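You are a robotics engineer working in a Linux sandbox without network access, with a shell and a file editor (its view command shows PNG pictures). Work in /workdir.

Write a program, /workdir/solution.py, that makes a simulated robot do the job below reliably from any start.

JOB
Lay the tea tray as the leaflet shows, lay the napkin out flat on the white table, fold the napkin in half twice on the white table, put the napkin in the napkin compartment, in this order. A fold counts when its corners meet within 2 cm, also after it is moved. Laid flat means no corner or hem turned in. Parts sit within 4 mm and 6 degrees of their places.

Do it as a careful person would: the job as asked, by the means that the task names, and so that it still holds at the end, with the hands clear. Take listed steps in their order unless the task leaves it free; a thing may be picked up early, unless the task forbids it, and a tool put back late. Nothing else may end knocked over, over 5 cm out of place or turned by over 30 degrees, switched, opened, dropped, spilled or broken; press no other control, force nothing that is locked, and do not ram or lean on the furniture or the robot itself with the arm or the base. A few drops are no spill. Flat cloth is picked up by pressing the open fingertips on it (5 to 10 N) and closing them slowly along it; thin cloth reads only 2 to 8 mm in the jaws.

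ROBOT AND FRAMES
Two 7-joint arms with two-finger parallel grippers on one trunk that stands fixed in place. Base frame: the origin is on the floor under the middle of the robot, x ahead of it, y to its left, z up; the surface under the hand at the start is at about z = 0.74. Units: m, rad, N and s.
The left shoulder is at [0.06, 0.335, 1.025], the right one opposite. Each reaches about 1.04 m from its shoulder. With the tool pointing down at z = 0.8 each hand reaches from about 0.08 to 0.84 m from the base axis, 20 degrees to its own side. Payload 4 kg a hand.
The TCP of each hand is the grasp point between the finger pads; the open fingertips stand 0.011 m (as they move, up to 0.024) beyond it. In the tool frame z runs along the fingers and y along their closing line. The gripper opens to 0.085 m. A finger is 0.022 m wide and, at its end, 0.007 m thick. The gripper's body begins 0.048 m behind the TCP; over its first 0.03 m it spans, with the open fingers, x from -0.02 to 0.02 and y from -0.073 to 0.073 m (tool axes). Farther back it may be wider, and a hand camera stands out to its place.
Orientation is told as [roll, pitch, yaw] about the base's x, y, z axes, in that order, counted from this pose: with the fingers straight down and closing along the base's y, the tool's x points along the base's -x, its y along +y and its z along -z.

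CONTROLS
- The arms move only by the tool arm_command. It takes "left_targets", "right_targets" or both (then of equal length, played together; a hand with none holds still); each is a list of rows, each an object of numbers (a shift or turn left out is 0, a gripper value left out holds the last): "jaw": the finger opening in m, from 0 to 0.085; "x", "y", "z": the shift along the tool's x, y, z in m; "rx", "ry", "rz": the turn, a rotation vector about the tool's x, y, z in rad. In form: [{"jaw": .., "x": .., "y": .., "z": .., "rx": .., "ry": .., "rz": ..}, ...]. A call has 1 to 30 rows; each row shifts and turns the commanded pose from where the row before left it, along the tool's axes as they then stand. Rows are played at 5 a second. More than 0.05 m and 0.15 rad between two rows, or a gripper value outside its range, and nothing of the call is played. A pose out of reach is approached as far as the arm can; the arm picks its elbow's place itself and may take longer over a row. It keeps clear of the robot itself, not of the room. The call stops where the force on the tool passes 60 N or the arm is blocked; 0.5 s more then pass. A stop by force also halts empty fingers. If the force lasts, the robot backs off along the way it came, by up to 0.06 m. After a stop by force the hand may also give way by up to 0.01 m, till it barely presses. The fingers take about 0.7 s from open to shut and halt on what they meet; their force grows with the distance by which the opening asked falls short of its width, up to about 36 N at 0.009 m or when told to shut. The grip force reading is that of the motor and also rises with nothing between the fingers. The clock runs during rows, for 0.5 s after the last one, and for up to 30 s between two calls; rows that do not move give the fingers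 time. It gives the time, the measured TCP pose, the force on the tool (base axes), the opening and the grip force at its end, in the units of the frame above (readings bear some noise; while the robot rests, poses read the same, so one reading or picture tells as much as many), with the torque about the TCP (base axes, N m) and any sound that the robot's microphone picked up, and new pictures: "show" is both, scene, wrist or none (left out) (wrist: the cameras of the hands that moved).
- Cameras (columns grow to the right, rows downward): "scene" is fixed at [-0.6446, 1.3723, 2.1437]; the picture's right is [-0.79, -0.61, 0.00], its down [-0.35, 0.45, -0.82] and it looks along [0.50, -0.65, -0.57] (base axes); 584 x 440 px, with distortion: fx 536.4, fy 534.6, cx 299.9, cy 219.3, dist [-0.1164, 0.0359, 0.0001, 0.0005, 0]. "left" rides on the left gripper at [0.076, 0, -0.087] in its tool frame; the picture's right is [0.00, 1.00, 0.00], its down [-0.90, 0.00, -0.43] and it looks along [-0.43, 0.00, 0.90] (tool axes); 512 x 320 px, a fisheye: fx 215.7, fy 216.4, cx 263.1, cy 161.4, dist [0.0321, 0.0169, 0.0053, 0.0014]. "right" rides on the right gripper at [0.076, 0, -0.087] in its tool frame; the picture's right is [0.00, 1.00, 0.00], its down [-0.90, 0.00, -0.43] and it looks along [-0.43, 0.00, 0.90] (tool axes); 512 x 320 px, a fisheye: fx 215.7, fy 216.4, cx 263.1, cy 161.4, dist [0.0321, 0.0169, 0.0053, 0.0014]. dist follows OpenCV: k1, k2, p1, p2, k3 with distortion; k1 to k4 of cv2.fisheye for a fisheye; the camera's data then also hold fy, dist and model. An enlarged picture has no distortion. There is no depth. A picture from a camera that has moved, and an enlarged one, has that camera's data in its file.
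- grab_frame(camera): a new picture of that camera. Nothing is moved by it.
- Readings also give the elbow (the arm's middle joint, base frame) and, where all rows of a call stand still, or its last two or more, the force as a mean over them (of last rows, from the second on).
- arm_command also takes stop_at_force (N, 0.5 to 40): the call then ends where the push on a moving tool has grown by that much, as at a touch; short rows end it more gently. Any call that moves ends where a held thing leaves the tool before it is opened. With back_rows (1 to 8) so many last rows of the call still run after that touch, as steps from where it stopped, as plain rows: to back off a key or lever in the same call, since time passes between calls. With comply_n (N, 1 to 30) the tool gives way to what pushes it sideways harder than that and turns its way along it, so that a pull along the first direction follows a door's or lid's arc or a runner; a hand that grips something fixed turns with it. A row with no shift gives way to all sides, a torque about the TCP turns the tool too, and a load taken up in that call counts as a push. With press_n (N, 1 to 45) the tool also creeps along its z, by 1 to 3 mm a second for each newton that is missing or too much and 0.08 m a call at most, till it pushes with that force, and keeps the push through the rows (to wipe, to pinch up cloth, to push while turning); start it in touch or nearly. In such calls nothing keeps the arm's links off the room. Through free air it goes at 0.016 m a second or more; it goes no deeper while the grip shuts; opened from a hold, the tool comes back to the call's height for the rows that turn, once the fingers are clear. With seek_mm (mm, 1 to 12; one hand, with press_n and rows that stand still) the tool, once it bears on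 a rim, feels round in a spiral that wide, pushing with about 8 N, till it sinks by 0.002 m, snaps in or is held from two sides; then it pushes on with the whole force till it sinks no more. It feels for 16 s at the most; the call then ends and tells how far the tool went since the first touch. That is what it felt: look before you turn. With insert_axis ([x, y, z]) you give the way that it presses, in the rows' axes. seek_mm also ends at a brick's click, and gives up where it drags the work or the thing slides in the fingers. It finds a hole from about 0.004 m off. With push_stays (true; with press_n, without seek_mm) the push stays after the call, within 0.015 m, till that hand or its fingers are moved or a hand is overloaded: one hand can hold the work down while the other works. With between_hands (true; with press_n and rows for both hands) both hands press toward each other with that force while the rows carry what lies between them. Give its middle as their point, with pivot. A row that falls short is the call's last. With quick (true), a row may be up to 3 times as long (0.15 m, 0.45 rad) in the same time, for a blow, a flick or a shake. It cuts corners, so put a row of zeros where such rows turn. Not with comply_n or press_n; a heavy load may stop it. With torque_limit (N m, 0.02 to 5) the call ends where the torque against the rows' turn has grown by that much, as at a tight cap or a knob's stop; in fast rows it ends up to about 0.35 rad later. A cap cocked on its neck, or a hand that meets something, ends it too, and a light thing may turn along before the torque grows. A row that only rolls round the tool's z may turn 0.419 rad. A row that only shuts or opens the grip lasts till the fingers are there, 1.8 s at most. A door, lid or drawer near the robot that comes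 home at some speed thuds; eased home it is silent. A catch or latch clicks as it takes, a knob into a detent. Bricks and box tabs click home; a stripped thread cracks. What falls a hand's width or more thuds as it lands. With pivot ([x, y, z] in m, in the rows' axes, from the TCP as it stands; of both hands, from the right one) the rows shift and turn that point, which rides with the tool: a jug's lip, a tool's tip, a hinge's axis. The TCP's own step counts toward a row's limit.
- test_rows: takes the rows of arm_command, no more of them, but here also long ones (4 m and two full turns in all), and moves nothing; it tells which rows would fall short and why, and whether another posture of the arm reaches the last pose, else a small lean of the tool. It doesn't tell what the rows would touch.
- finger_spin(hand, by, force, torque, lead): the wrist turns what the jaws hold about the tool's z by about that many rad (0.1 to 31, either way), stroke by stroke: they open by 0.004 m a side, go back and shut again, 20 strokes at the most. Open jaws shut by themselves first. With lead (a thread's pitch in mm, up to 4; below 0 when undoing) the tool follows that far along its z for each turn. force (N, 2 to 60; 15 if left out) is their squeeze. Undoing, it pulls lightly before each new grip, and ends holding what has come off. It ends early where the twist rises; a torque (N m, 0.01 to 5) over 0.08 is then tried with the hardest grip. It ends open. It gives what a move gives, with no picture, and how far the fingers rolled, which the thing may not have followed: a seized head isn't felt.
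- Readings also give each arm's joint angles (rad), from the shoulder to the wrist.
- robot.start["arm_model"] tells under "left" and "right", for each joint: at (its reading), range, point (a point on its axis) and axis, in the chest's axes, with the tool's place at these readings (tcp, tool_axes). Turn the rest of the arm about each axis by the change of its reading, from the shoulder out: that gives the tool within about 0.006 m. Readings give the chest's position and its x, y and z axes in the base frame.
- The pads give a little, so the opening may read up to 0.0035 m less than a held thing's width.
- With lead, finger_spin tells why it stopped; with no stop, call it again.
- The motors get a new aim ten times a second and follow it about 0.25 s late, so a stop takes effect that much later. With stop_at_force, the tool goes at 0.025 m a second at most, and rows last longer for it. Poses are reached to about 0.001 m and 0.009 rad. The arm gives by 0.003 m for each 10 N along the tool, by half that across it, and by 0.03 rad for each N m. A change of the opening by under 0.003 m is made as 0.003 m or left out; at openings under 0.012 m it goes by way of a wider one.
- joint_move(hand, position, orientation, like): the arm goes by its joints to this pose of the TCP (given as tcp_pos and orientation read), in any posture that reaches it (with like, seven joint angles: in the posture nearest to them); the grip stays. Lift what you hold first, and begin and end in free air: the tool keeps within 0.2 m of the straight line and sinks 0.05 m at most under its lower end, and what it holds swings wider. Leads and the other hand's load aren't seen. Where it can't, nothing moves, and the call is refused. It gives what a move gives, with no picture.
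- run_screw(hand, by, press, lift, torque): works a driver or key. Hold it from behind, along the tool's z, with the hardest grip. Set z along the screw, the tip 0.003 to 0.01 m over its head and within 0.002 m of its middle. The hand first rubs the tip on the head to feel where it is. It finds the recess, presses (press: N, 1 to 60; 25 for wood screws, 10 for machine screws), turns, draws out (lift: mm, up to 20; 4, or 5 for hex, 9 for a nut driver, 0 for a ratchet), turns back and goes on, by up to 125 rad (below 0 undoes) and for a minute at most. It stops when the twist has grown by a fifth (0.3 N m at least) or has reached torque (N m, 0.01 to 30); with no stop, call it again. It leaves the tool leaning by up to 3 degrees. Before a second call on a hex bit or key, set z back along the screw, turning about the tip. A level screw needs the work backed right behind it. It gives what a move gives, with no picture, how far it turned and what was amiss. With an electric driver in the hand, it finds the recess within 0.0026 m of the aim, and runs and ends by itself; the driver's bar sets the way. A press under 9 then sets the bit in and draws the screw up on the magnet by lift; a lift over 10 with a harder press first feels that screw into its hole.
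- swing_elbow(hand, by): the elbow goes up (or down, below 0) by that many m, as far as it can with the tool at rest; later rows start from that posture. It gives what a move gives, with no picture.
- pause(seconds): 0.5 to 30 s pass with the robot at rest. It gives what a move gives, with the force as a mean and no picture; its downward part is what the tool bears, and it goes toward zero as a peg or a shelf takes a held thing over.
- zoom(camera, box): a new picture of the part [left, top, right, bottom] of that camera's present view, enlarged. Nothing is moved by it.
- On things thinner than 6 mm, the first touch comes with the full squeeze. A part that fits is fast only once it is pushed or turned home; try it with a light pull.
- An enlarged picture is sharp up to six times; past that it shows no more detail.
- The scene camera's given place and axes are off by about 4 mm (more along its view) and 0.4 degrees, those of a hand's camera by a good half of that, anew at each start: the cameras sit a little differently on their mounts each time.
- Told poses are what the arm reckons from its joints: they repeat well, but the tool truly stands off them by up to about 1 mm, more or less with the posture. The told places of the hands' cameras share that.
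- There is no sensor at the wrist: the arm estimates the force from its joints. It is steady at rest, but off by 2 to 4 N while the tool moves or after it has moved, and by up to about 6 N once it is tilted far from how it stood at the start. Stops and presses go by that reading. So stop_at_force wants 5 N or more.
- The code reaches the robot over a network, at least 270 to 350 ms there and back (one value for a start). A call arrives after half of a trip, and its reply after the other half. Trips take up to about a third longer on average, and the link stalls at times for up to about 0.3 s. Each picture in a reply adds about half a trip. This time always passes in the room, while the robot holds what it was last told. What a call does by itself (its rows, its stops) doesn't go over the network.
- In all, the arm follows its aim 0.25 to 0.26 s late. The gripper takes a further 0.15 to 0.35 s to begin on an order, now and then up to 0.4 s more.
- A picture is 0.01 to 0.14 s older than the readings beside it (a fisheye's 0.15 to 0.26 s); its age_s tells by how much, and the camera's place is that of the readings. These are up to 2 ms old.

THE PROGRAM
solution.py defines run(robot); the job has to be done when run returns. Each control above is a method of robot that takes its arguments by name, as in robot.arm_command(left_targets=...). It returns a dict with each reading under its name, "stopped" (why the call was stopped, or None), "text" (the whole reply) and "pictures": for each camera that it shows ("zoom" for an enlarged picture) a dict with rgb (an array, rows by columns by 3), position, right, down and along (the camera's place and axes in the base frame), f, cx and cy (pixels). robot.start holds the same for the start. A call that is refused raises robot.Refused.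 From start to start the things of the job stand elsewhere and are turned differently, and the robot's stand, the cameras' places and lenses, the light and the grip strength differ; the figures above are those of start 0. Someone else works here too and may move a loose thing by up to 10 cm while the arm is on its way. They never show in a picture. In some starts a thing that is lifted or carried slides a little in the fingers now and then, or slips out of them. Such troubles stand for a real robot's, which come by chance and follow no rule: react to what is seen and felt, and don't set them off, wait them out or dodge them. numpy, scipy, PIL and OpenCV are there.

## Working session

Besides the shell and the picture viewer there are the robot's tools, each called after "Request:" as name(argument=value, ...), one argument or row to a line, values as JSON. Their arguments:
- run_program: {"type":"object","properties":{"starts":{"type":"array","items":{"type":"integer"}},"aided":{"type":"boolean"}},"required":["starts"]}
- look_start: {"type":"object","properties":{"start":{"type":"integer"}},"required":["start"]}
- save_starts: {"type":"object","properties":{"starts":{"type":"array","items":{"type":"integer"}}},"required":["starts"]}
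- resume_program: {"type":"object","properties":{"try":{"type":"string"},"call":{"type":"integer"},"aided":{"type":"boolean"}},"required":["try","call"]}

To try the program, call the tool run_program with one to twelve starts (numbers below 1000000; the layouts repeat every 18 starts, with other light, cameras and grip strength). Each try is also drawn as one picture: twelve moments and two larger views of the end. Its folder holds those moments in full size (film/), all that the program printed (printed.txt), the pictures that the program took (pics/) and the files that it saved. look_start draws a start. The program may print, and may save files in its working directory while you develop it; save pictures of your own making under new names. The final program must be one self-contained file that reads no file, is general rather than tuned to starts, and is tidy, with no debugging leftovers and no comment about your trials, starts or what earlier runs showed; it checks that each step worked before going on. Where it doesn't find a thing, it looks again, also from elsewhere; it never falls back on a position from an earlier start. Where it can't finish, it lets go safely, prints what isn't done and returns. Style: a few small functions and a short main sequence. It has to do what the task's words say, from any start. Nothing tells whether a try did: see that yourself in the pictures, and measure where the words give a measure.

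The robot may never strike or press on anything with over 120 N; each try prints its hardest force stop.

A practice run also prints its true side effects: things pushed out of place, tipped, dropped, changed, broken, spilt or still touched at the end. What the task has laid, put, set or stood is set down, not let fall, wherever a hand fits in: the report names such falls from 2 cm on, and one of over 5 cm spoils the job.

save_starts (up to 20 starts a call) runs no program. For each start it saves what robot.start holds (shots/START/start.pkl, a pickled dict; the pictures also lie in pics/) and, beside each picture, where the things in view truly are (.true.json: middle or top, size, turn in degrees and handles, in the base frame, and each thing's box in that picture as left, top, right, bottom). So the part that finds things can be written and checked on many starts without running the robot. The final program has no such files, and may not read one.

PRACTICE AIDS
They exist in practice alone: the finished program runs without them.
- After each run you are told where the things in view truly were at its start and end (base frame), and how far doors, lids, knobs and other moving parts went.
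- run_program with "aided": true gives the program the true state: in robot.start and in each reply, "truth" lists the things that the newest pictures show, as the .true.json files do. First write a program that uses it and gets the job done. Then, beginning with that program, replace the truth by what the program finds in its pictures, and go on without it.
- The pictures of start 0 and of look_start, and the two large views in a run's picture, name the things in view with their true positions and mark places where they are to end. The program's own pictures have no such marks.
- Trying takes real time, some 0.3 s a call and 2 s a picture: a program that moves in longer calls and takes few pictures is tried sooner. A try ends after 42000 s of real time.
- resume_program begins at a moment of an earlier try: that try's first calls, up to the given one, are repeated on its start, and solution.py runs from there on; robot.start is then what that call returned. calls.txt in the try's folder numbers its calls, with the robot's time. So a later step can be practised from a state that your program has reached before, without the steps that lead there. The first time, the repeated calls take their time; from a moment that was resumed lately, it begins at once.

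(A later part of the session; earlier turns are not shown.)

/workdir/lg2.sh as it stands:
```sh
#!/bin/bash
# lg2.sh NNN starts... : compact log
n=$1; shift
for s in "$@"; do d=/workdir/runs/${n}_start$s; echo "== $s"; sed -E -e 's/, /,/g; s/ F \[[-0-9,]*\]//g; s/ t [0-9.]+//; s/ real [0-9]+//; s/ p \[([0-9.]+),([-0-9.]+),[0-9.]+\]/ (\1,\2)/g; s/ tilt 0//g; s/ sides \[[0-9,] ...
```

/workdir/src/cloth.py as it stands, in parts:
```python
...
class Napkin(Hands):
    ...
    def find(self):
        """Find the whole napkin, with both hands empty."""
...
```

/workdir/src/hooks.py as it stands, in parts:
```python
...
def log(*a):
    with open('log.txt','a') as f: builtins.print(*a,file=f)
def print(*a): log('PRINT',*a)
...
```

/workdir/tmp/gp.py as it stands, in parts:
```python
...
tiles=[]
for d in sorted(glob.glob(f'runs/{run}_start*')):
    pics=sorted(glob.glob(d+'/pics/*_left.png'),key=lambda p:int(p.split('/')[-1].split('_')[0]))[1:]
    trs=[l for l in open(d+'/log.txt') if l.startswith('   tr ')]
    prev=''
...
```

```bash
cd /workdir; W=135 ./lg2.sh 071 139 130 | grep -v '^  pinched\|^  gaps\|swing' | awk '/tr fold2/{n++; if(n>1 && n<5) next} !/tr fold2/{n=0} {print}' | sed -E 's/ +/ /g' | head -230
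```

```text
== 139
TRAY off 1.4 1.4 1.4 0.4 1.4 1.1
edge err -0.7
V0 area 0.23 misfit [30,20] hems [73,83,148,154] z [1,1,2,12] top 68
DO untangle
V1 area 0.23 misfit [29,20] hems [73,83,148,154] z [1,1,2,12] top 68
V2 area 0.36 misfit [21,16] hems [179,153,139,176] z [1,5,1,1] top 50
V3 area 0.45 misfit [28,19] hems [179,153,143,176] z [1,1,1,1] top 40
V4 area 0.46 misfit [28,22] hems [196,168,115,241] z [1,1,1,27] top 29
V6 area 0.46 misfit [26,20] hems [196,169,115,242] z [1,5,1,27] top 27
V7 area 0.45 misfit [15,11] hems [263,251,245,265] z [1,17,1,8] top 20
V8 area 0.41 misfit [26,23] hems [246,239,237,246] z [14,18,14,11] top 27
V9 area 0.87 misfit [13,23] hems [274,266,192,247] z [1,14,19,2] top 26
DO lay_by [0.1,1.0]
V10 area 0.92 misfit [6,9] hems [269,268,211,275] z [4,1,4,1] top 17
DO unbend
V11 area 0.91 misfit [4,8] hems [272,267,218,274] z [1,5,5,1] top 25
DO lay_by [-0.0,1.0]
V12 area 0.91 misfit [8,14] hems [272,244,219,276] z [1,1,4,1] top 15
DO lay_by [0.0,1.0]
V13 area 0.98 misfit [7,5] hems [276,273,246,274] z [1,1,1,1] top 14
DO lay_by [-0.1,1.0]
V14 area 0.97 misfit [7,17] hems [273,270,256,274] z [1,1,1,1] top 25
DO lay_by [-0.1,1.0]
V15 area 1.00 misfit [6,6] hems [273,273,262,274] z [1,1,1,1] top 10
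FLAT
V16 area 1.01 misfit [5,5] hems [273,273,262,274] z [1,1,1,1] top 10
V17 area 1.00 misfit [6,5] hems [273,273,262,274] z [1,1,1,1] top 10
edge err 0.3
V19 area 0.99 misfit [5,6] hems [273,273,262,274] z [1,1,1,1] top 10
ORDER ABCD [0,3,2,1] z [1,1,1,1]
DO fold_once
 prepress Fz [2.6,-0.1]
 tr fold1 jaws 1.9 1.6 B-A [-234,-1,0] C-D [-224,3,0] D [0,0,1]
 tr fold1 jaws 1.9 1.6 B-A [-3,-2,0] C-D [-3,1,-1] D [-368,43,18]
 tr fold1 jaws 1.9 1.9 B-A [0,1,5] C-D [2,2,2] D [-310,34,1]
V20 area 0.51 misfit [12,15] over 4 142 PAIRS [[0,1,5],[2,1,1]] top 18
 tr strip jaws 85.1 1.9 B-A [0,1,5] C-D [2,1,1] D [-310,34,1]
DO fold_twice
 corner seen; true at [[0,2],[0,3]]
 tr fold2 jaws 1.9 1.9 B-A [-2,-1,3] C-D [0,0,1] D [0,0,1]
 corner seen; true at [[0,-2],[1,-3]]
 tr fold2 jaws 1.9 1.9 B-A [-2,1,1] C-D [0,1,1] D [-3,-3,1]
 corner seen; true at [[1,0],[1,-1]]
 tr fold2 jaws 1.9 1.9 B-A [-1,2,0] C-D [-1,0,1] D [-2,-2,1] A-D [1,-25,46] S 52
 tr let right jaws 1.9 30.1 B-A [-2,1,0] C-D [0,1,3] D [-2,1,1] A-D [4,-11,30] S 32
 tr let left jaws 30.1 30.1 B-A [1,4,-2] C-D [0,1,1] D [-4,-2,1] A-D [0,-1,3] S 5
V21 area 0.26 misfit [2,3] over 8 0 SPREAD 5 x [0,1,0,0] y [-2,2,0,-1] z [4,2,2,1] top 18
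CHECK [5.3,1.6,2.1,2.4] leeway 0.0 SPREAD 5 x [0,1,0,0] y [-2,2,0,-1] z [4,2,2,1]
DO stow
 corner seen; true at [[0,-2],[1,2],[0,0],[0,-1]]
V22 area 0.24 misfit [7,5] over -3 1 SPREAD 12 x [-3,-2,-1,5] y [-3,3,0,-1] z [-14,-15,-18,-23] top 17
 corner seen; true at [[-4,-2],[-3,4],[-2,1],[4,0]]
 STOPPED stopped in row 2 (left hand): the held thing left the tool
V23 area 0.20 misfit [11,6] over -16 0 SPREAD 15 x [-5,-4,1,8] y [-3,3,1,0] z [-35,-37,-38,-41] top 18
 corner seen; true at [[-6,-4],[-5,2],[0,0],[7,-1]]
 STOPPED stopped in row 2 (left hand): the held thing left the tool
V24 area 0.16 misfit [11,7] over -39 0 SPREAD 13 x [-5,-3,1,7] y [-4,2,2,-1] z [-55,-57,-56,-58] top 20
PRINT Folding and stowing the napkin: the folded napkin would not slide to the table's edge
TRAY off 1.4 1.4 1.4 0.4 1.4 1.1
edge err 77.3
V25 area 0.16 misfit [4,3] over -47 0 SPREAD 13 x [-5,1,-3,7] y [-4,2,2,-1] z [-55,-56,-57,-58] top 20
V26 area 0.16 misfit [11,10] over -45 5 SPREAD 13 x [-5,1,-3,7] y [-4,2,2,-1] z [-55,-56,-57,-58] top 20
V27 area 0.06 misfit [35,26] over -30 -30 SPREAD 13 x [-5,1,-3,7] y [-4,2,2,-1] z [-55,-56,-57,-58] top 20
DO untangle
V28 area 0.16 misfit [5,3] over -46 0 SPREAD 13 x [-5,1,-3,7] y [-4,2,2,-1] z [-55,-56,-57,-58] top 20
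V29 area 0.16 misfit [9,8] over -46 5 SPREAD 13 x [-5,1,-3,7] y [-4,2,2,-1] z [-55,-56,-57,-58] top 20
V30 area 0.06 misfit [17,28] over -44 -89 SPREAD 13 x [-5,1,-3,7] y [-4,2,2,-1] z [-55,-56,-57,-58] top 20
PRINT Spreading the napkin: the napkin was not found
V31 area 0.16 misfit [5,3] over -46 1 SPREAD 13 x [-5,1,-3,7] y [-4,2,2,-1] z [-55,-56,-57,-58] top 20
V32 area 0.16 misfit [10,8] over -45 4 SPREAD 13 x [-5,1,-3,7] y [-4,2,2,-1] z [-55,-56,-57,-58] top 20
V33 area 0.06 misfit [19,26] over -44 -86 SPREAD 13 x [-5,1,-3,7] y [-4,2,2,-1] z [-55,-56,-57,-58] top 20
PRINT Spreading the napkin: the napkin was not found
V34 area 0.16 misfit [5,3] over -46 1 SPREAD 13 x [-5,1,-3,7] y [-4,2,2,-1] z [-55,-56,-57,-58] top 20
V35 area 0.16 misfit [10,8] over -45 4 SPREAD 13 x [-5,1,-3,7] y [-4,2,2,-1] z [-55,-56,-57,-58] top 20
V36 area 0.06 misfit [18,27] over -44 -87 SPREAD 13 x [-5,1,-3,7] y [-4,2,2,-1] z [-55,-56,-57,-58] top 20
PRINT Spreading the napkin: the napkin was not found
V37 area 0.16 misfit [5,3] over -46 1 SPREAD 13 x [-5,1,-3,7] y [-4,2,2,-1] z [-55,-56,-57,-58] top 20
V38 area 0.16 misfit [10,8] over -45 4 SPREAD 13 x [-5,1,-3,7] y [-4,2,2,-1] z [-55,-56,-57,-58] top 20
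V39 area 0.06 misfit [35,23] over -62 -60 SPREAD 13 x [-5,1,-3,7] y [-4,2,2,-1] z [-55,-56,-57,-58] top 20
PRINT Spreading the napkin: the napkin was not found
V40 area 0.16 misfit [5,3] over -45 1 SPREAD 13 x [-5,1,-3,7] y [-4,2,2,-1] z [-55,-56,-57,-58] top 20
V41 area 0.16 misfit [11,8] over -46 2 SPREAD 13 x [-5,1,-3,7] y [-4,2,2,-1] z [-55,-56,-57,-58] top 20
V42 area 0.06 misfit [36,24] over -61 -60 SPREAD 13 x [-5,1,-3,7] y [-4,2,2,-1] z [-55,-56,-57,-58] top 20
PRINT Spreading the napkin: the napkin was not found
V43 area 0.16 misfit [5,3] over -46 1 SPREAD 13 x [-5,1,-3,7] y [-4,2,2,-1] z [-55,-56,-57,-58] top 20
V44 area 0.16 misfit [10,8] over -45 5 SPREAD 13 x [-5,1,-3,7] y [-4,2,2,-1] z [-55,-56,-57,-58] top 20
V45 area 0.06 misfit [35,23] over -62 -60 SPREAD 13 x [-5,1,-3,7] y [-4,2,2,-1] z [-55,-56,-57,-58] top 20
PRINT Spreading the napkin: the napkin was not found
V46 area 0.16 misfit [5,4] over -46 1 SPREAD 13 x [-5,1,-3,7] y [-4,2,2,-1] z [-55,-56,-57,-58] top 20
V47 area 0.16 misfit [11,9] over -46 6 SPREAD 13 x [-5,1,-3,7] y [-4,2,2,-1] z [-55,-56,-57,-58] top 20
V48 area 0.06 misfit [35,24] over -61 -60 SPREAD 13 x [-5,1,-3,7] y [-4,2,2,-1] z [-55,-56,-57,-58] top 20
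PRINT Spreading the napkin: the napkin was not found
V49 area 0.16 misfit [4,4] over -46 1 SPREAD 13 x [-5,1,-3,7] y [-4,2,2,-1] z [-55,-56,-57,-58] top 20
V50 area 0.16 misfit [11,9] over -44 4 SPREAD 13 x [-5,1,-3,7] y [-4,2,2,-1] z [-55,-56,-57,-58] top 20
V51 area 0.07 misfit [15,8] over -33 -33 SPREAD 13 x [-5,1,-3,7] y [-4,2,2,-1] z [-55,-56,-57,-58] top 20
DO untangle
V52 area 0.16 misfit [4,3] over -46 1 SPREAD 13 x [-5,1,-3,7] y [-4,2,2,-1] z [-55,-56,-57,-58] top 20
V53 area 0.16 misfit [10,9] over -46 2 SPREAD 13 x [-5,1,-3,7] y [-4,2,2,-1] z [-55,-56,-57,-58] top 20
V54 area 0.06 misfit [36,24] over -61 -60 SPREAD 13 x [-5,1,-3,7] y [-4,2,2,-1] z [-55,-56,-57,-58] top 20
PRINT Spreading the napkin: the napkin was not found
V55 area 0.16 misfit [5,4] over -46 1 SPREAD 13 x [-5,1,-3,7] y [-4,2,2,-1] z [-55,-56,-57,-58] top 20
V56 area 0.16 misfit [10,9] over -44 4 SPREAD 13 x [-5,1,-3,7] y [-4,2,2,-1] z [-55,-56,-57,-58] top 20
V57 area 0.06 misfit [35,24] over -61 -60 SPREAD 13 x [-5,1,-3,7] y [-4,2,2,-1] z [-55,-56,-57,-58] top 20
PRINT Spreading the napkin: the napkin was not found
V58 area 0.16 misfit [4,4] over -47 0 SPREAD 13 x [-5,1,-3,7] y [-4,2,2,-1] z [-55,-56,-57,-58] top 20
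V59 area 0.15 misfit [11,9] over -46 4 SPREAD 13 x [-5,1,-3,7] y [-4,2,2,-1] z [-55,-56,-57,-58] top 20
V60 area 0.06 misfit [19,26] over -45 -86 SPREAD 13 x [-5,1,-3,7] y [-4,2,2,-1] z [-55,-56,-57,-58] top 20
PRINT Spreading the napkin: the napkin was not found
V61 area 0.16 misfit [5,5] over -46 1 SPREAD 13 x [-5,1,-3,7] y [-4,2,2,-1] z [-55,-56,-57,-58] top 20
V62 area 0.16 misfit [10,8] over -46 5 SPREAD 13 x [-5,1,-3,7] y [-4,2,2,-1] z [-55,-56,-57,-58] top 20
V63 area 0.06 misfit [31,23] over -62 -60 SPREAD 13 x [-5,1,-3,7] y [-4,2,2,-1] z [-55,-56,-57,-58] top 20
PRINT Spreading the napkin: the napkin was not found
V64 area 0.16 misfit [5,4] over -46 1 SPREAD 13 x [-5,1,-3,7] y [-4,2,2,-1] z [-55,-56,-57,-58] top 20
V65 area 0.16 misfit [10,8] over -45 4 SPREAD 13 x [-5,1,-3,7] y [-4,2,2,-1] z [-55,-56,-57,-58] top 20
V66 area 0.06 misfit [36,24] over -61 -60 SPREAD 13 x [-5,1,-3,7] y [-4,2,2,-1] z [-55,-56,-57,-58] top 20
PRINT Spreading the napkin: the napkin was not found
V67 area 0.16 misfit [5,3] over -45 1 SPREAD 13 x [-5,1,-3,7] y [-4,2,2,-1] z [-55,-56,-57,-58] top 20
V68 area 0.15 misfit [12,9] over -46 5 SPREAD 13 x [-5,1,-3,7] y [-4,2,2,-1] z [-55,-56,-57,-58] top 20
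V69 area 0.06 misfit [33,23] over -62 -60 SPREAD 13 x [-5,1,-3,7] y [-4,2,2,-1] z [-55,-56,-57,-58] top 20
PRINT Spreading the napkin: the napkin was not found
V70 area 0.16 misfit [4,4] over -46 1 SPREAD 13 x [-5,1,-3,7] y [-4,2,2,-1] z [-55,-56,-57,-58] top 20
V71 area 0.16 misfit [10,9] over -45 6 SPREAD 13 x [-5,1,-3,7] y [-4,2,2,-1] z [-55,-56,-57,-58] top 20
V72 area 0.06 misfit [38,24] over -61 -60 SPREAD 13 x [-5,1,-3,7] y [-4,2,2,-1] z [-55,-56,-57,-58] top 20
PRINT Spreading the napkin: the napkin was not found
V73 area 0.16 misfit [5,3] over -46 0 SPREAD 13 x [-5,1,-3,7] y [-4,2,2,-1] z [-55,-56,-57,-58] top 20
V74 area 0.16 misfit [11,8] over -45 5 SPREAD 13 x [-5,1,-3,7] y [-4,2,2,-1] z [-55,-56,-57,-58] top 20
V75 area 0.06 misfit [37,24] over -61 -60 SPREAD 13 x [-5,1,-3,7] y [-4,2,2,-1] z [-55,-56,-57,-58] top 20
PRINT Spreading the napkin: the napkin was not found
V76 area 0.16 misfit [4,3] over -46 1 SPREAD 13 x [-5,1,-3,7] y [-4,2,2,-1] z [-55,-56,-57,-58] top 20
V77 area 0.16 misfit [12,11] over -45 5 SPREAD 13 x [-5,1,-3,7] y [-4,2,2,-1] z [-55,-56,-57,-58] top 20
V78 area 0.06 misfit [19,27] over -43 -87 SPREAD 13 x [-5,1,-3,7] y [-4,2,2,-1] z [-55,-56,-57,-58] top 20
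PRINT Spreading the napkin: the napkin was not found
V79 area 0.16 misfit [4,3] over -46 1 SPREAD 13 x [-5,1,-3,7] y [-4,2,2,-1] z [-55,-56,-57,-58] top 20
V80 area 0.16 misfit [11,8] over -46 5 SPREAD 13 x [-5,1,-3,7] y [-4,2,2,-1] z [-55,-56,-57,-58] top 20
V81 area 0.06 misfit [38,24] over -61 -60 SPREAD 13 x [-5,1,-3,7] y [-4,2,2,-1] z [-55,-56,-57,-58] top 20
PRINT Spreading the napkin: the napkin was not found
V82 area 0.16 misfit [5,3] over -45 1 SPREAD 13 x [-5,1,-3,7] y [-4,2,2,-1] z [-55,-56,-57,-58] top 20
V83 area 0.16 misfit [12,9] over -46 2 SPREAD 13 x [-5,1,-3,7] y [-4,2,2,-1] z [-55,-56,-57,-58] top 20
V84 area 0.06 misfit [20,16] over -26 -26 SPREAD 13 x [-5,1,-3,7] y [-4,2,2,-1] z [-55,-56,-57,-58] top 20
DO untangle
V85 area 0.16 misfit [4,3] over -46 1 SPREAD 13 x [-5,1,-3,7] y [-4,2,2,-1] z [-55,-56,-57,-58] top 20
V86 area 0.16 misfit [12,9] over -45 4 SPREAD 13 x [-5,1,-3,7] y [-4,2,2,-1] z [-55,-56,-57,-58] top 20
V87 area 0.06 misfit [17,28] over -45 -89 SPREAD 13 x [-5,1,-3,7] y [-4,2,2,-1] z [-55,-56,-57,-58] top 20
PRINT Spreading the napkin: the napkin was not found
V88 area 0.16 misfit [5,3] over -46 1 SPREAD 13 x [-5,1,-3,7] y [-4,2,2,-1] z [-55,-56,-57,-58] top 20
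V89 area 0.16 misfit [12,9] over -45 4 SPREAD 13 x [-5,1,-3,7] y [-4,2,2,-1] z [-55,-56,-57,-58] top 20
V90 area 0.06 misfit [19,17] over -28 -28 SPREAD 13 x [-5,1,-3,7] y [-4,2,2,-1] z [-55,-56,-57,-58] top 20
DO untangle
V91 area 0.16 misfit [5,2] over -46 1 SPREAD 13 x [-5,1,-3,7] y [-4,2,2,-1] z [-55,-56,-57,-58] top 20
V92 area 0.15 misfit [10,11] over -45 4 SPREAD 13 x [-5,1,-3,7] y [-4,2,2,-1] z [-55,-56,-57,-58] top 20
V93 area 0.06 misfit [35,23] over -62 -60 SPREAD 13 x [-5,1,-3,7] y [-4,2,2,-1] z [-55,-56,-57,-58] top 20
PRINT Spreading the napkin: the napkin was not found
V94 area 0.16 misfit [4,4] over -46 0 SPREAD 13 x [-5,1,-3,7] y [-4,2,2,-1] z [-55,-56,-57,-58] top 20
V95 area 0.16 misfit [11,8] over -45 5 SPREAD 13 x [-5,1,-3,7] y [-4,2,2,-1] z [-55,-56,-57,-58] top 20
V96 area 0.06 misfit [35,23] over -61 -59 SPREAD 13 x [-5,1,-3,7] y [-4,2,2,-1] z [-55,-56,-57,-58] top 20
PRINT Spreading the napkin: the napkin was not found
V97 area 0.16 misfit [4,3] over -46 1 SPREAD 13 x [-5,1,-3,7] y [-4,2,2,-1] z [-55,-56,-57,-58] top 20
V98 area 0.16 misfit [12,11] over -45 3 SPREAD 13 x [-5,1,-3,7] y [-4,2,2,-1] z [-55,-56,-57,-58] top 20
V99 area 0.06 misfit [20,17] over -27 -27 SPREAD 13 x [-5,1,-3,7] y [-4,2,2,-1] z [-55,-56,-57,-58] top 20
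DO untangle
V100 area 0.16 misfit [4,4] over -45 1 SPREAD 13 x [-5,1,-3,7] y [-4,2,2,-1] z [-55,-56,-57,-58] top 20
V101 area 0.16 misfit [11,9] over -46 5 SPREAD 13 x [-5,1,-3,7] y [-4,2,2,-1] z [-55,-56,-57,-58] top 20
V102 area 0.06 misfit [34,23] over -61 -59 SPREAD 13 x [-5,1,-3,7] y [-4,2,2,-1] z [-55,-56,-57,-58] top 20
PRINT Spreading the napkin: the napkin was not found
V103 area 0.16 misfit [4,4] over -45 0 SPREAD 13 x [-5,1,-3,7] y [-4,2,2,-1] z [-55,-56,-57,-58] top 20
V104 area 0.16 misfit [11,9] over -45 5 SPREAD 13 x [-5,1,-3,7] y [-4,2,2,-1] z [-55,-56,-57,-58] top 20
V105 area 0.06 misfit [35,23] over -61 -60 SPREAD 13 x [-5,1,-3,7] y [-4,2,2,-1] z [-55,-56,-57,-58] top 20
PRINT Spreading the napkin: the napkin was not found
V106 area 0.16 misfit [4,3] over -46 0 SPREAD 13 x [-5,1,-3,7] y [-4,2,2,-1] z [-55,-56,-57,-58] top 20
V107 area 0.16 misfit [11,8] over -46 4 SPREAD 13 x [-5,1,-3,7] y [-4,2,2,-1] z [-55,-56,-57,-58] top 20
V108 area 0.06 misfit [36,24] over -61 -60 SPREAD 13 x [-5,1,-3,7] y [-4,2,2,-1] z [-55,-56,-57,-58] top 20
PRINT Spreading the napkin: the napkin was not found
V109 area 0.16 misfit [5,3] over -46 1 SPREAD 13 x [-5,1,-3,7] y [-4,2,2,-1] z [-55,-56,-57,-58] top 20
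V110 area 0.16 misfit [12,9] over -45 4 SPREAD 13 x [-5,1,-3,7] y [-4,2,2,-1] z [-55,-56,-57,-58] top 20
V111 area 0.06 misfit [35,23] over -61 -60 SPREAD 13 x [-5,1,-3,7] y [-4,2,2,-1] z [-55,-56,-57,-58] top 20
PRINT Spreading the napkin: the napkin was not found
V112 area 0.16 misfit [4,3] over -46 1 SPREAD 13 x [-5,1,-3,7] y [-4,2,2,-1] z [-55,-56,-57,-58] top 20
V113 area 0.16 misfit [11,9] over -46 4 SPREAD 13 x [-5,1,-3,7] y [-4,2,2,-1] z [-55,-56,-57,-58] top 20
V114 area 0.06 misfit [36,24] over -60 -60 SPREAD 13 x [-5,1,-3,7] y [-4,2,2,-1] z [-55,-56,-57,-58] top 20
PRINT Spreading the napkin: the napkin was not found
V115 area 0.16 misfit [4,3] over -46 0 SPREAD 13 x [-5,1,-3,7] y [-4,2,2,-1] z [-55,-56,-57,-58] top 20
V116 area 0.16 misfit [11,9] over -45 4 SPREAD 13 x [-5,1,-3,7] y [-4,2,2,-1] z [-55,-56,-57,-58] top 20
V117 area 0.06 misfit [19,17] over -32 -32 SPREAD 13 x [-5,1,-3,7] y [-4,2,2,-1] z [-55,-56,-57,-58] top 20
DO untangle
V118 area 0.16 misfit [4,3] over -46 1 SPREAD 13 x [-5,1,-3,7] y [-4,2,2,-1] z [-55,-56,-57,-58] top 20
V119 area 0.16 misfit [11,9] over -45 5 SPREAD 13 x [-5,1,-3,7] y [-4,2,2,-1] z [-55,-56,-57,-58] top 20
V120 area 0.06 misfit [20,28] over -44 -90 SPREAD 13 x [-5,1,-3,7] y [-4,2,2,-1] z [-55,-56,-57,-58] top 20
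PRINT Spreading the napkin: the napkin was not found
V121 area 0.16 misfit [5,3] over -45 1 SPREAD 13 x [-5,1,-3,7] y [-4,2,2,-1] z [-55,-56,-57,-58] top 20
V122 area 0.16 misfit [12,11] over -45 5 SPREAD 13 x [-5,1,-3,7] y [-4,2,2,-1] z [-55,-56,-57,-58] top 20
V123 area 0.06 misfit [30,22] over -61 -60 SPREAD 13 x [-5,1,-3,7] y [-4,2,2,-1] z [-55,-56,-57,-58] top 20
PRINT Spreading the napkin: the napkin was not found
V124 area 0.16 misfit [4,2] over -46 1 SPREAD 13 x [-5,1,-3,7] y [-4,2,2,-1] z [-55,-56,-57,-58] top 20
V125 area 0.16 misfit [12,11] over -46 5 SPREAD 13 x [-5,1,-3,7] y [-4,2,2,-1] z [-55,-56,-57,-58] top 20
V126 area 0.06 misfit [37,24] over -61 -60 SPREAD 13 x [-5,1,-3,7] y [-4,2,2,-1] z [-55,-56,-57,-58] top 20
PRINT Spreading the napkin: the napkin was not found
V127 area 0.16 misfit [4,2] over -47 1 SPREAD 13 x [-5,1,-3,7] y [-4,2,2,-1] z [-55,-56,-57,-58] top 20
V128 area 0.16 misfit [11,10] over -45 6 SPREAD 13 x [-5,1,-3,7] y [-4,2,2,-1] z [-55,-56,-57,-58] top 20
V129 area 0.06 misfit [34,24] over -62 -60 SPREAD 13 x [-5,1,-3,7] y [-4,2,2,-1] z [-55,-56,-57,-58] top 20
PRINT Spreading the napkin: the napkin was not found
V130 area 0.16 misfit [4,2] over -46 1 SPREAD 13 x [-5,1,-3,7] y [-4,2,2,-1] z [-55,-56,-57,-58] top 20
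V131 area 0.16 misfit [11,10] over -45 4 SPREAD 13 x [-5,1,-3,7] y [-4,2,2,-1] z [-55,-56,-57,-58] top 20
V132 area 0.06 misfit [20,27] over -44 -87 SPREAD 13 x [-5,1,-3,7] y [-4,2,2,-1] z [-55,-56,-57,-58] top 20
PRINT Spreading the napkin: the napkin was not found
V133 area 0.16 misfit [4,2] over -46 0 SPREAD 13 x [-5,1,-3,7] y [-4,2,2,-1] z [-55,-56,-57,-58] top 20
V134 area 0.16 misfit [10,9] over -46 5 SPREAD 13 x [-5,1,-3,7] y [-4,2,2,-1] z [-55,-56,-57,-58] top 20
V135 area 0.06 misfit [20,29] over -43 -90 SPREAD 13 x [-5,1,-3,7] y [-4,2,2,-1] z [-55,-56,-57,-58] top 20
PRINT Spreading the napkin: the napkin was not found
V136 area 0.16 misfit [4,2] over -45 1 SPREAD 13 x [-5,1,-3,7] y [-4,2,2,-1] z [-55,-56,-57,-58] top 20
V137 area 0.16 misfit [12,10] over -45 5 SPREAD 13 x [-5,1,-3,7] y [-4,2,2,-1] z [-55,-56,-57,-58] top 20
V138 area 0.06 misfit [35,23] over -61 -60 SPREAD 13 x [-5,1,-3,7] y [-4,2,2,-1] z [-55,-56,-57,-58] top 20
PRINT Spreading the napkin: the napkin was not found
V139 area 0.16 misfit [4,3] over -46 1 SPREAD 13 x [-5,1,-3,7] y [-4,2,2,-1] z [-55,-56,-57,-58] top 20
V140 area 0.16 misfit [11,9] over -46 5 SPREAD 13 x [-5,1,-3,7] y [-4,2,2,-1] z [-55,-56,-57,-58] top 20
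V141 area 0.06 misfit [35,23] over -62 -60 SPREAD 13 x [-5,1,-3,7] y [-4,2,2,-1] z [-55,-56,-57,-58] top 20
PRINT Spreading the napkin: the napkin was not found
V142 area 0.16 misfit [4,3] over -46 0 SPREAD 13 x [-5,1,-3,7] y [-4,2,2,-1] z [-55,-56,-57,-58] top 20
V143 area 0.16 misfit [10,8] over -45 5 SPREAD 13 x [-5,1,-3,7] y [-4,2,2,-1] z [-55,-56,-57,-58] top 20
V144 area 0.06 misfit [34,23] over -61 -60 SPREAD 13 x [-5,1,-3,7] y [-4,2,2,-1] z [-55,-56,-57,-58] top 20
PRINT Spreading the napkin: the napkin was not found
V145 area 0.16 misfit [4,3] over -46 1 SPREAD 13 x [-5,1,-3,7] y [-4,2,2,-1] z [-55,-56,-57,-58] top 20
V146 area 0.16 misfit [9,9] over -45 5 SPREAD 13 x [-5,1,-3,7] y [-4,2,2,-1] z [-55,-56,-57,-58] top 20
V147 area 0.06 misfit [37,24] over -61 -60 SPREAD 13 x [-5,1,-3,7] y [-4,2,2,-1] z [-55,-56,-57,-58] top 20
PRINT Spreading the napkin: the napkin was not found
V148 area 0.16 misfit [4,3] over -46 1 SPREAD 13 x [-5,1,-3,7] y [-4,2,2,-1] z [-55,-56,-57,-58] top 20
V149 area 0.16 misfit [10,8] over -46 5 SPREAD 13 x [-5,1,-3,7] y [-4,2,2,-1] z [-55,-56,-57,-58] top 20
V150 area 0.06 misfit [37,23] over -61 -60 SPREAD 13 x [-5,1,-3,7] y [-4,2,2,-1] z [-55,-56,-57,-58] top 20
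PRINT Spreading the napkin: the napkin was not found
PRINT Stopped,as the napkin would not lie flat. Not done: lay the napkin flat,fold it twice and put it in its compartment; check the tr
```

```bash
cd /workdir && cat > sm.py <<'E'
"""sm.py RUN [mode] [starts]: mode s = spreading, f = folding and stowing"""
import sys,glob,re
run=sys.argv[1]; mode=sys.argv[2]; only=sys.argv[3:]
for d in sorted(glob.glob(f'runs/{run}_start*')):
    st=d.split('start')[1]
    if only and st not in only: continue
    L=[re.sub(r' +',' ',l.strip()).replace(', ',',') for l in open(d+'/log.txt')]
    out=[]; seen={}
    if mode=='s':
        area=''; pins=[]; infold=False
        for l in L:
            m=re.match(r'VIEW (\d+) .*area (\S+)',l)
            if m: area='v%s:%s'%(m[1],m[2][1:] if m[2][0]=='0' else m[2])
            elif l.startswith('pinched') and not infold: out.append('p'+'/'.join(re.findall(r'jaw (\S+)',l)))
            elif l.startswith('gaps'): out.append('g'+','.join('%.0f'%float(g) for g in re.findall(r'gap (\S+)',l)))
            elif l.startswith('DO '):
                k=l.split()[1]; infold=k in('fold_once','fold_twice','stow')
                out+= [k.upper()] if infold else [area,{'untangle':'U','lay_by':'L'+l[l.find('['):].replace('0.0','0').replace('1.0','1'),'unbend':'B'}[k]]
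            elif l.startswith(('FLAT','DONE','TIME','FIRST')): out.append('<'+l.replace('real ','')+'>')
            elif l.startswith(('PRINT','STOPPED','REACH','ELBOW')) and 'changed by as much' not in l:
                k=l[:45]; seen[k]=seen.get(k,0)+1
                if seen[k]<=2: out.append('{'+l.split(': ')[-1][:60]+'}')
        print('==',st,' '.join(out[:110]))
    else:
        print('==',st); on=False; prev=''; n=0
        for l in L:
            if l.startswith('ORDER'): on=True
            if l.startswith('TRAY'): on=False
            if not on or l.startswith(('DO ','settle','swing','ORDER','CHECK')) and not l.startswith('CHECK') or 'changed by as much' in l: continue
            if l.startswith('tr '):
                tag=l.split()[1]; n=n+1 if tag==prev else 1; prev=tag
                if (tag=='fold2' and 1<n<5) or (tag=='stow' and n in(2,4)) or (tag=='fold1' and n==1) or tag=='strip' or l.startswith('tr let right'): continue
                l=l[3:].replace('jaws ','')
            if l.startswith('corner seen') and mode=='f': continue
            if l.startswith('pinched'): l='pinched '+' '.join(re.findall(r'jaw (\S+)',l))+' tilt '+' '.join(re.findall(r'tilt (\S+)',l))
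            if l.startswith('CHECK'): l=l[:l.find('leeway')]
            l=re.sub(r'^VIEW (\d+) t \S+ area ',r'V\1 ',l); l=re.sub(r'sides \S+ misfit \S+ ','',l)
            print('  ',l[:120])
E
python3 sm.py 071 s
```

```text
== 126 v0:.22 U p2.4 p3.5 p1.0 p2.4 v6:.85 L[1,0] p2.1/2.1 g0,5,26,0 v7:.95 B g0,7,11,0 v8:.96 B g0,5,14,0 v9:.97 L[0.1,1] p2.1/2.1 g1,11,-3,10 v10:.93 L[-0,1] p2.1/2.1 g11,6,6,3 v11:.95 B g13,6,5,3 v12:.95 L[-1,0] p2.4/2.1 g9,4,1,3 v13:.95 L[-1,-0] p2.1/2.4 g9,7,-2,2 v14:.92 B g12,8,-3,3 v15:.92 L[-1,0.1] p9.5/2.1 g8,8,-1,3 v16:.94 L[-1,0] p10.5/2.1 g8,5,1,3 v17:.94 L[0,1] p4.9/2.1 {the held thing left the tool; the commanded pose is now the } {the left hand has no proper hold of the napkin} v18:.20 U p3.2 p0.3 p0.0 p2.1 p2.4 p1.0 p2.1 p2.1 <TIME UP>
== 128 v0:.23 U p3.2 p3.2 p0.0 p1.6 p1.6 p2.7 p1.9 g-0,1,14,8 v11:.89 B {the napkin is out of the left hand's reach} g-0,1,14,8 v12:.89 L[0.1,1] p1.6/1.9 g10,1,2,4 v13:.98 L[-0,1] p1.9/1.6 g6,2,-4,2 <FLAT 1705> FOLD_ONCE FOLD_TWICE STOW {the held thing left the tool; the commanded pose is now the } <DONE 2531> {PRINT The tray is laid and the folded napkin lies in its com} <FIRST END 2544> v24:.26 U p1.6 p1.9 p1.1 p1.6 p2.4 p1.9 v35:.78 L[-0.2,1] p1.6/1.9 g19,2,9,0 v36:.89 B v36:.89 B {the napkin is out of the left hand's reach} g11,3,8,0 v37:.89 B v37:.89 B g11,2,9,0 v38:.89 L[0.1,1] p1.9/1.9 <TIME UP>
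== 129 {the sugar pot lid is not where it was} v0:.22 U p2.0 p2.4 p1.4 {the left hand has no proper hold of the napkin} v5:.21 U p2.0 p0.0 p1.7 p8.2 p1.7 p1.4 {the left hand has no proper hold of the napkin} v15:.18 U p2.0 p2.4 p2.0 p2.0 v22:.79 L[1,0] p2.0/1.7 v23:.82 L[-1,-0] p2.0/2.0 g7,2,5,0 <FLAT 2627> FOLD_ONCE FOLD_TWICE STOW {the folded napkin would not slide to the table's edge} v34:.24 U p0.7 p2.0 p2.4 p2.0 p2.7 p2.4 <TIME UP>
== 130 v0:.25 U p2.0 p1.5 p2.4 p2.0 p1.5 v9:.48 L[-0.2,-1] {the arm would meet the other arm; short by 0.044 m and 0.017} v9:.48 L[-1,-0] p2.0/2.0 g16,1,1,2 v10:.99 B g6,1,-0,1 <FLAT 1418> FOLD_ONCE FOLD_TWICE STOW {the held thing left the tool; the commanded pose is now the } {the held thing left the tool; the commanded pose is now the } {the folded napkin would not slide to the table's edge} {the napkin was not found} {the napkin was not found} {lay the napkin flat,fold it twice and put it in its compartm} <FIRST END 2701>
== 133 v0:.25 U p1.9 p2.6 p1.9 v5:.72 L[0,1] p2.6/1.9 g-0,19,9,2 v6:.91 B v6:.91 B g0,4,9,2 v7:.92 B g0,5,15,2 v8:.90 L[-0.1,1] p1.9/2.6 g3,0,2,4 <FLAT 1435> FOLD_ONCE FOLD_TWICE STOW {ELBOW gap 0.076 t 766.4} <DONE 2246> {PRINT The tray is laid and the folded napkin lies in its com} <FIRST END 2345> v19:.26 U p1.9 p1.9 p4.5 p1.9 p1.3 {the held thing left the tool; the commanded pose is now the } {the held thing left the tool; the commanded pose is now the } v29:.19 U p2.6 p2.9 p2.9 p3.2 p2.9 p2.6 {the left hand could not take a corner} <TIME UP>
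== 134 v0:.19 U p2.5 p2.5 p2.5 p1.7 p2.0 p8.1 p2.0 v12:.82 L[1,-0] p1.7/2.0 g-2,7,2,-0 v13:.91 L[-0.1,-1] p2.0/2.5 g-0,4,19,3 v14:.96 B g-1,4,13,3 v15:.97 B g-0,4,16,2 v16:.96 L[-0,1] p2.0/2.0 g1,8,3,13 v17:.93 L[-0,1] p1.7/1.1 {the held thing left the tool; the commanded pose is now the } {the held thing left the tool; the commanded pose is now the } v18:.27 U p2.8 p1.7 p2.5 p2.0 p1.7 p2.0 v29:.58 L[-1,-0] p2.0/2.5 v30:.62 L[1,0.3] p2.0/2.0 <TIME UP>
== 136 {the coaster has been moved} {ELBOW gap 0.091 t 261.2} {joint 1,7 at its end (1 is at the shoulder); short by 0.002 } {ELBOW gap 0.029 t 283.2} {the arm was blocked (upper arm on something outside); the co} {ELBOW gap 0.041 t 287.7} {the right hand did not get to its place} {joint 1,7 at its end (1 is at the shoulder); short by 0.001 } {ELBOW gap 0.029 t 332.6} {the arm was blocked (upper arm on something outside); the co} {ELBOW gap 0.036 t 337.1} {the right hand did not get to its place} {joint 1,7 at its end (1 is at the shoulder); short by 0.001 } {ELBOW gap 0.029 t 381.6} {ELBOW gap 0.042 t 386.1} {joint 1,7 at its end (1 is at the shoulder); short by 0.002 } {ELBOW gap 0.038 t 429.4} {the arm was blocked (upper arm on something outside); the co} {ELBOW gap 0.049 t 434.9} {the arm was blocked (upper arm on something outside); the co} {the arm was blocked (upper arm on something outside); the co} {the creamer is not where it was} {the creamer is not where it was} {lay the tea tray; lay the napkin flat,fold it twice and put } <FIRST END 656> v0:.21 U p2.0 p2.4 p2.0 p0.0 p1.5 p3.2 p1.5 v11:.82 L[1,0.1] p2.0/1.5 g4,23,3,1 v12:.97 B g4,31,2,0 v13:.97 L[1,-0] p2.0/2.0 g4,16,2,1 v14:1.00 L[-1,0] p2.0/1.5 g4,10,1,0 v15:.97 B g4,13,2,1 v16:.97 L[0.1,-1] p2.0/2.0 g-1,3,19,3 v17:.98 L[-0,1] p0.0/2.0 {the left hand has no proper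 hold of the napkin} v18:.50 U p2.0 p2.0 p1.5 g14,2,1,1 v23:.89 B g16,2,1,2 v24:.93 L[-1,0.1] v24:.93 L[0.1,1] p7.6/1.5 g1,15,-1,2 v25:.96 L[1,-0.1] p2.0/2.0 g4,15,2,5 v26:.94 B g2,18,2,4 v27:.97 L[-0.2,1] p1.5/2.0 g3,3,17,4 v28:.98 L[0.1,1] p2.0/2.0 <TIME UP>
== 137 v0:.24 U p1.9 p2.4 p2.4 p1.9 p1.6 g0,-4,2,2 v9:.92 L[0,1] p1.9/1.9 g2,4,-1,3 <FLAT 1276> FOLD_ONCE FOLD_TWICE STOW {ELBOW gap 0.088 t 693.5} <DONE 2151> {PRINT The tray is laid and the folded napkin lies in its com} <FIRST END 2165> v20:.26 U p1.9 p2.4 p1.9 v26:.88 L[1,-0] p1.9/2.4 g2,2,1,2 <FLAT 2847> FOLD_ONCE FOLD_TWICE STOW {ELBOW gap 0.087 t 1064.7} <DONE 3801>
== 139 v0:.23 U p4.0 p1.9 p0.8 p1.6 p2.9 p1.6 v9:.87 L[0.1,1] p1.6/1.6 g0,-2,11,2 v10:.92 B g-1,1,9,2 v11:.91 L[-0,1] p1.6/1.9 g2,2,11,6 v12:.91 L[0,1] p1.9/1.6 g0,4,1,5 v13:.98 L[-0.1,1] p1.9/1.9 g6,8,3,1 v14:.97 L[-0.1,1] p1.6/1.9 g2,4,6,2 <FLAT 2391> FOLD_ONCE FOLD_TWICE STOW {the held thing left the tool; the commanded pose is now the } {the held thing left the tool; the commanded pose is now the } {the folded napkin would not slide to the table's edge} v27:.06 U {the napkin was not found} {the napkin was not found} v51:.07 U v84:.06 U v90:.06 U v99:.06 U v117:.06 U {lay the napkin flat,fold it twice and put it in its compartm} <FIRST END 3829>
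== 140 v0:.26 U p2.4 p2.0 p2.0 p2.0 p1.2 p2.4 v10:.49 L[-1,0] p2.4/2.4 v11:.43 U p2.4 p2.4 p1.6 v16:.76 L[0.1,1] p2.0/2.0 g2,7,-2,3 v17:.95 L[-0.1,1] p2.0/2.0 g4,3,7,-0 v18:.95 L[0.1,1] p2.0/2.0 g3,8,-1,3 <FLAT 2691> FOLD_ONCE FOLD_TWICE STOW {ELBOW gap 0.036 t 1018.1} <DONE 3665> {PRINT The tray is laid and the folded napkin lies in its com} <FIRST END 3678>
== 141 v0:.20 U p1.9 p1.9 p1.9 p2.5 p1.5 v9:.67 L[1,0.1] p1.5/1.9 v10:.87 L[0.2,1] p1.9/1.9 g2,16,2,4 v11:.90 B g2,13,2,5 v12:.91 L[0.2,-1] p1.9/1.5 g8,0,6,2 v13:.89 L[-1,0.1] p1.9/1.5 g3,3,3,2 v14:.91 L[0,1] p3.1/1.9 g3,3,2,4 v15:.88 L[-0,1] p1.9/1.9 g2,4,1,10 v16:.99 B g2,4,1,7 <FLAT 2481> FOLD_ONCE FOLD_TWICE STOW {the held thing left the tool; the commanded pose is now the } {the folded napkin would not slide to the table's edge} v27:.20 U p2.5 p1.9 p2.5 p1.9 p1.9 p1.9 <TIME UP>
== 143 {the teacup is not where it was} v0:.22 U p2.5 p3.6 p2.5 p2.8 p3.1 p3.1 p2.8 p3.1 p2.5 v14:.47 U {the napkin is out of the left hand's reach} v16:.47 U {the napkin is out of the left hand's reach} v18:.47 U v20:.47 U v22:.47 U v24:.47 U v26:.47 U v28:.47 U v30:.47 U v32:.47 U v34:.47 U p3.1 p3.1 p1.1 p2.8 p2.0 v41:.58 L[0.3,0.9] p2.5/2.0 g4,11,-6,4 v42:.94 B g3,7,-5,5 v43:.95 L[-0,1] p2.0/2.0 g5,6,-1,2 <FLAT 3163> FOLD_ONCE FOLD_TWICE STOW {ELBOW gap 0.059 t 1181.9} <DONE 4007> {PRINT The tray is laid and the folded napkin lies in its com} <FIRST END 4020>
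```

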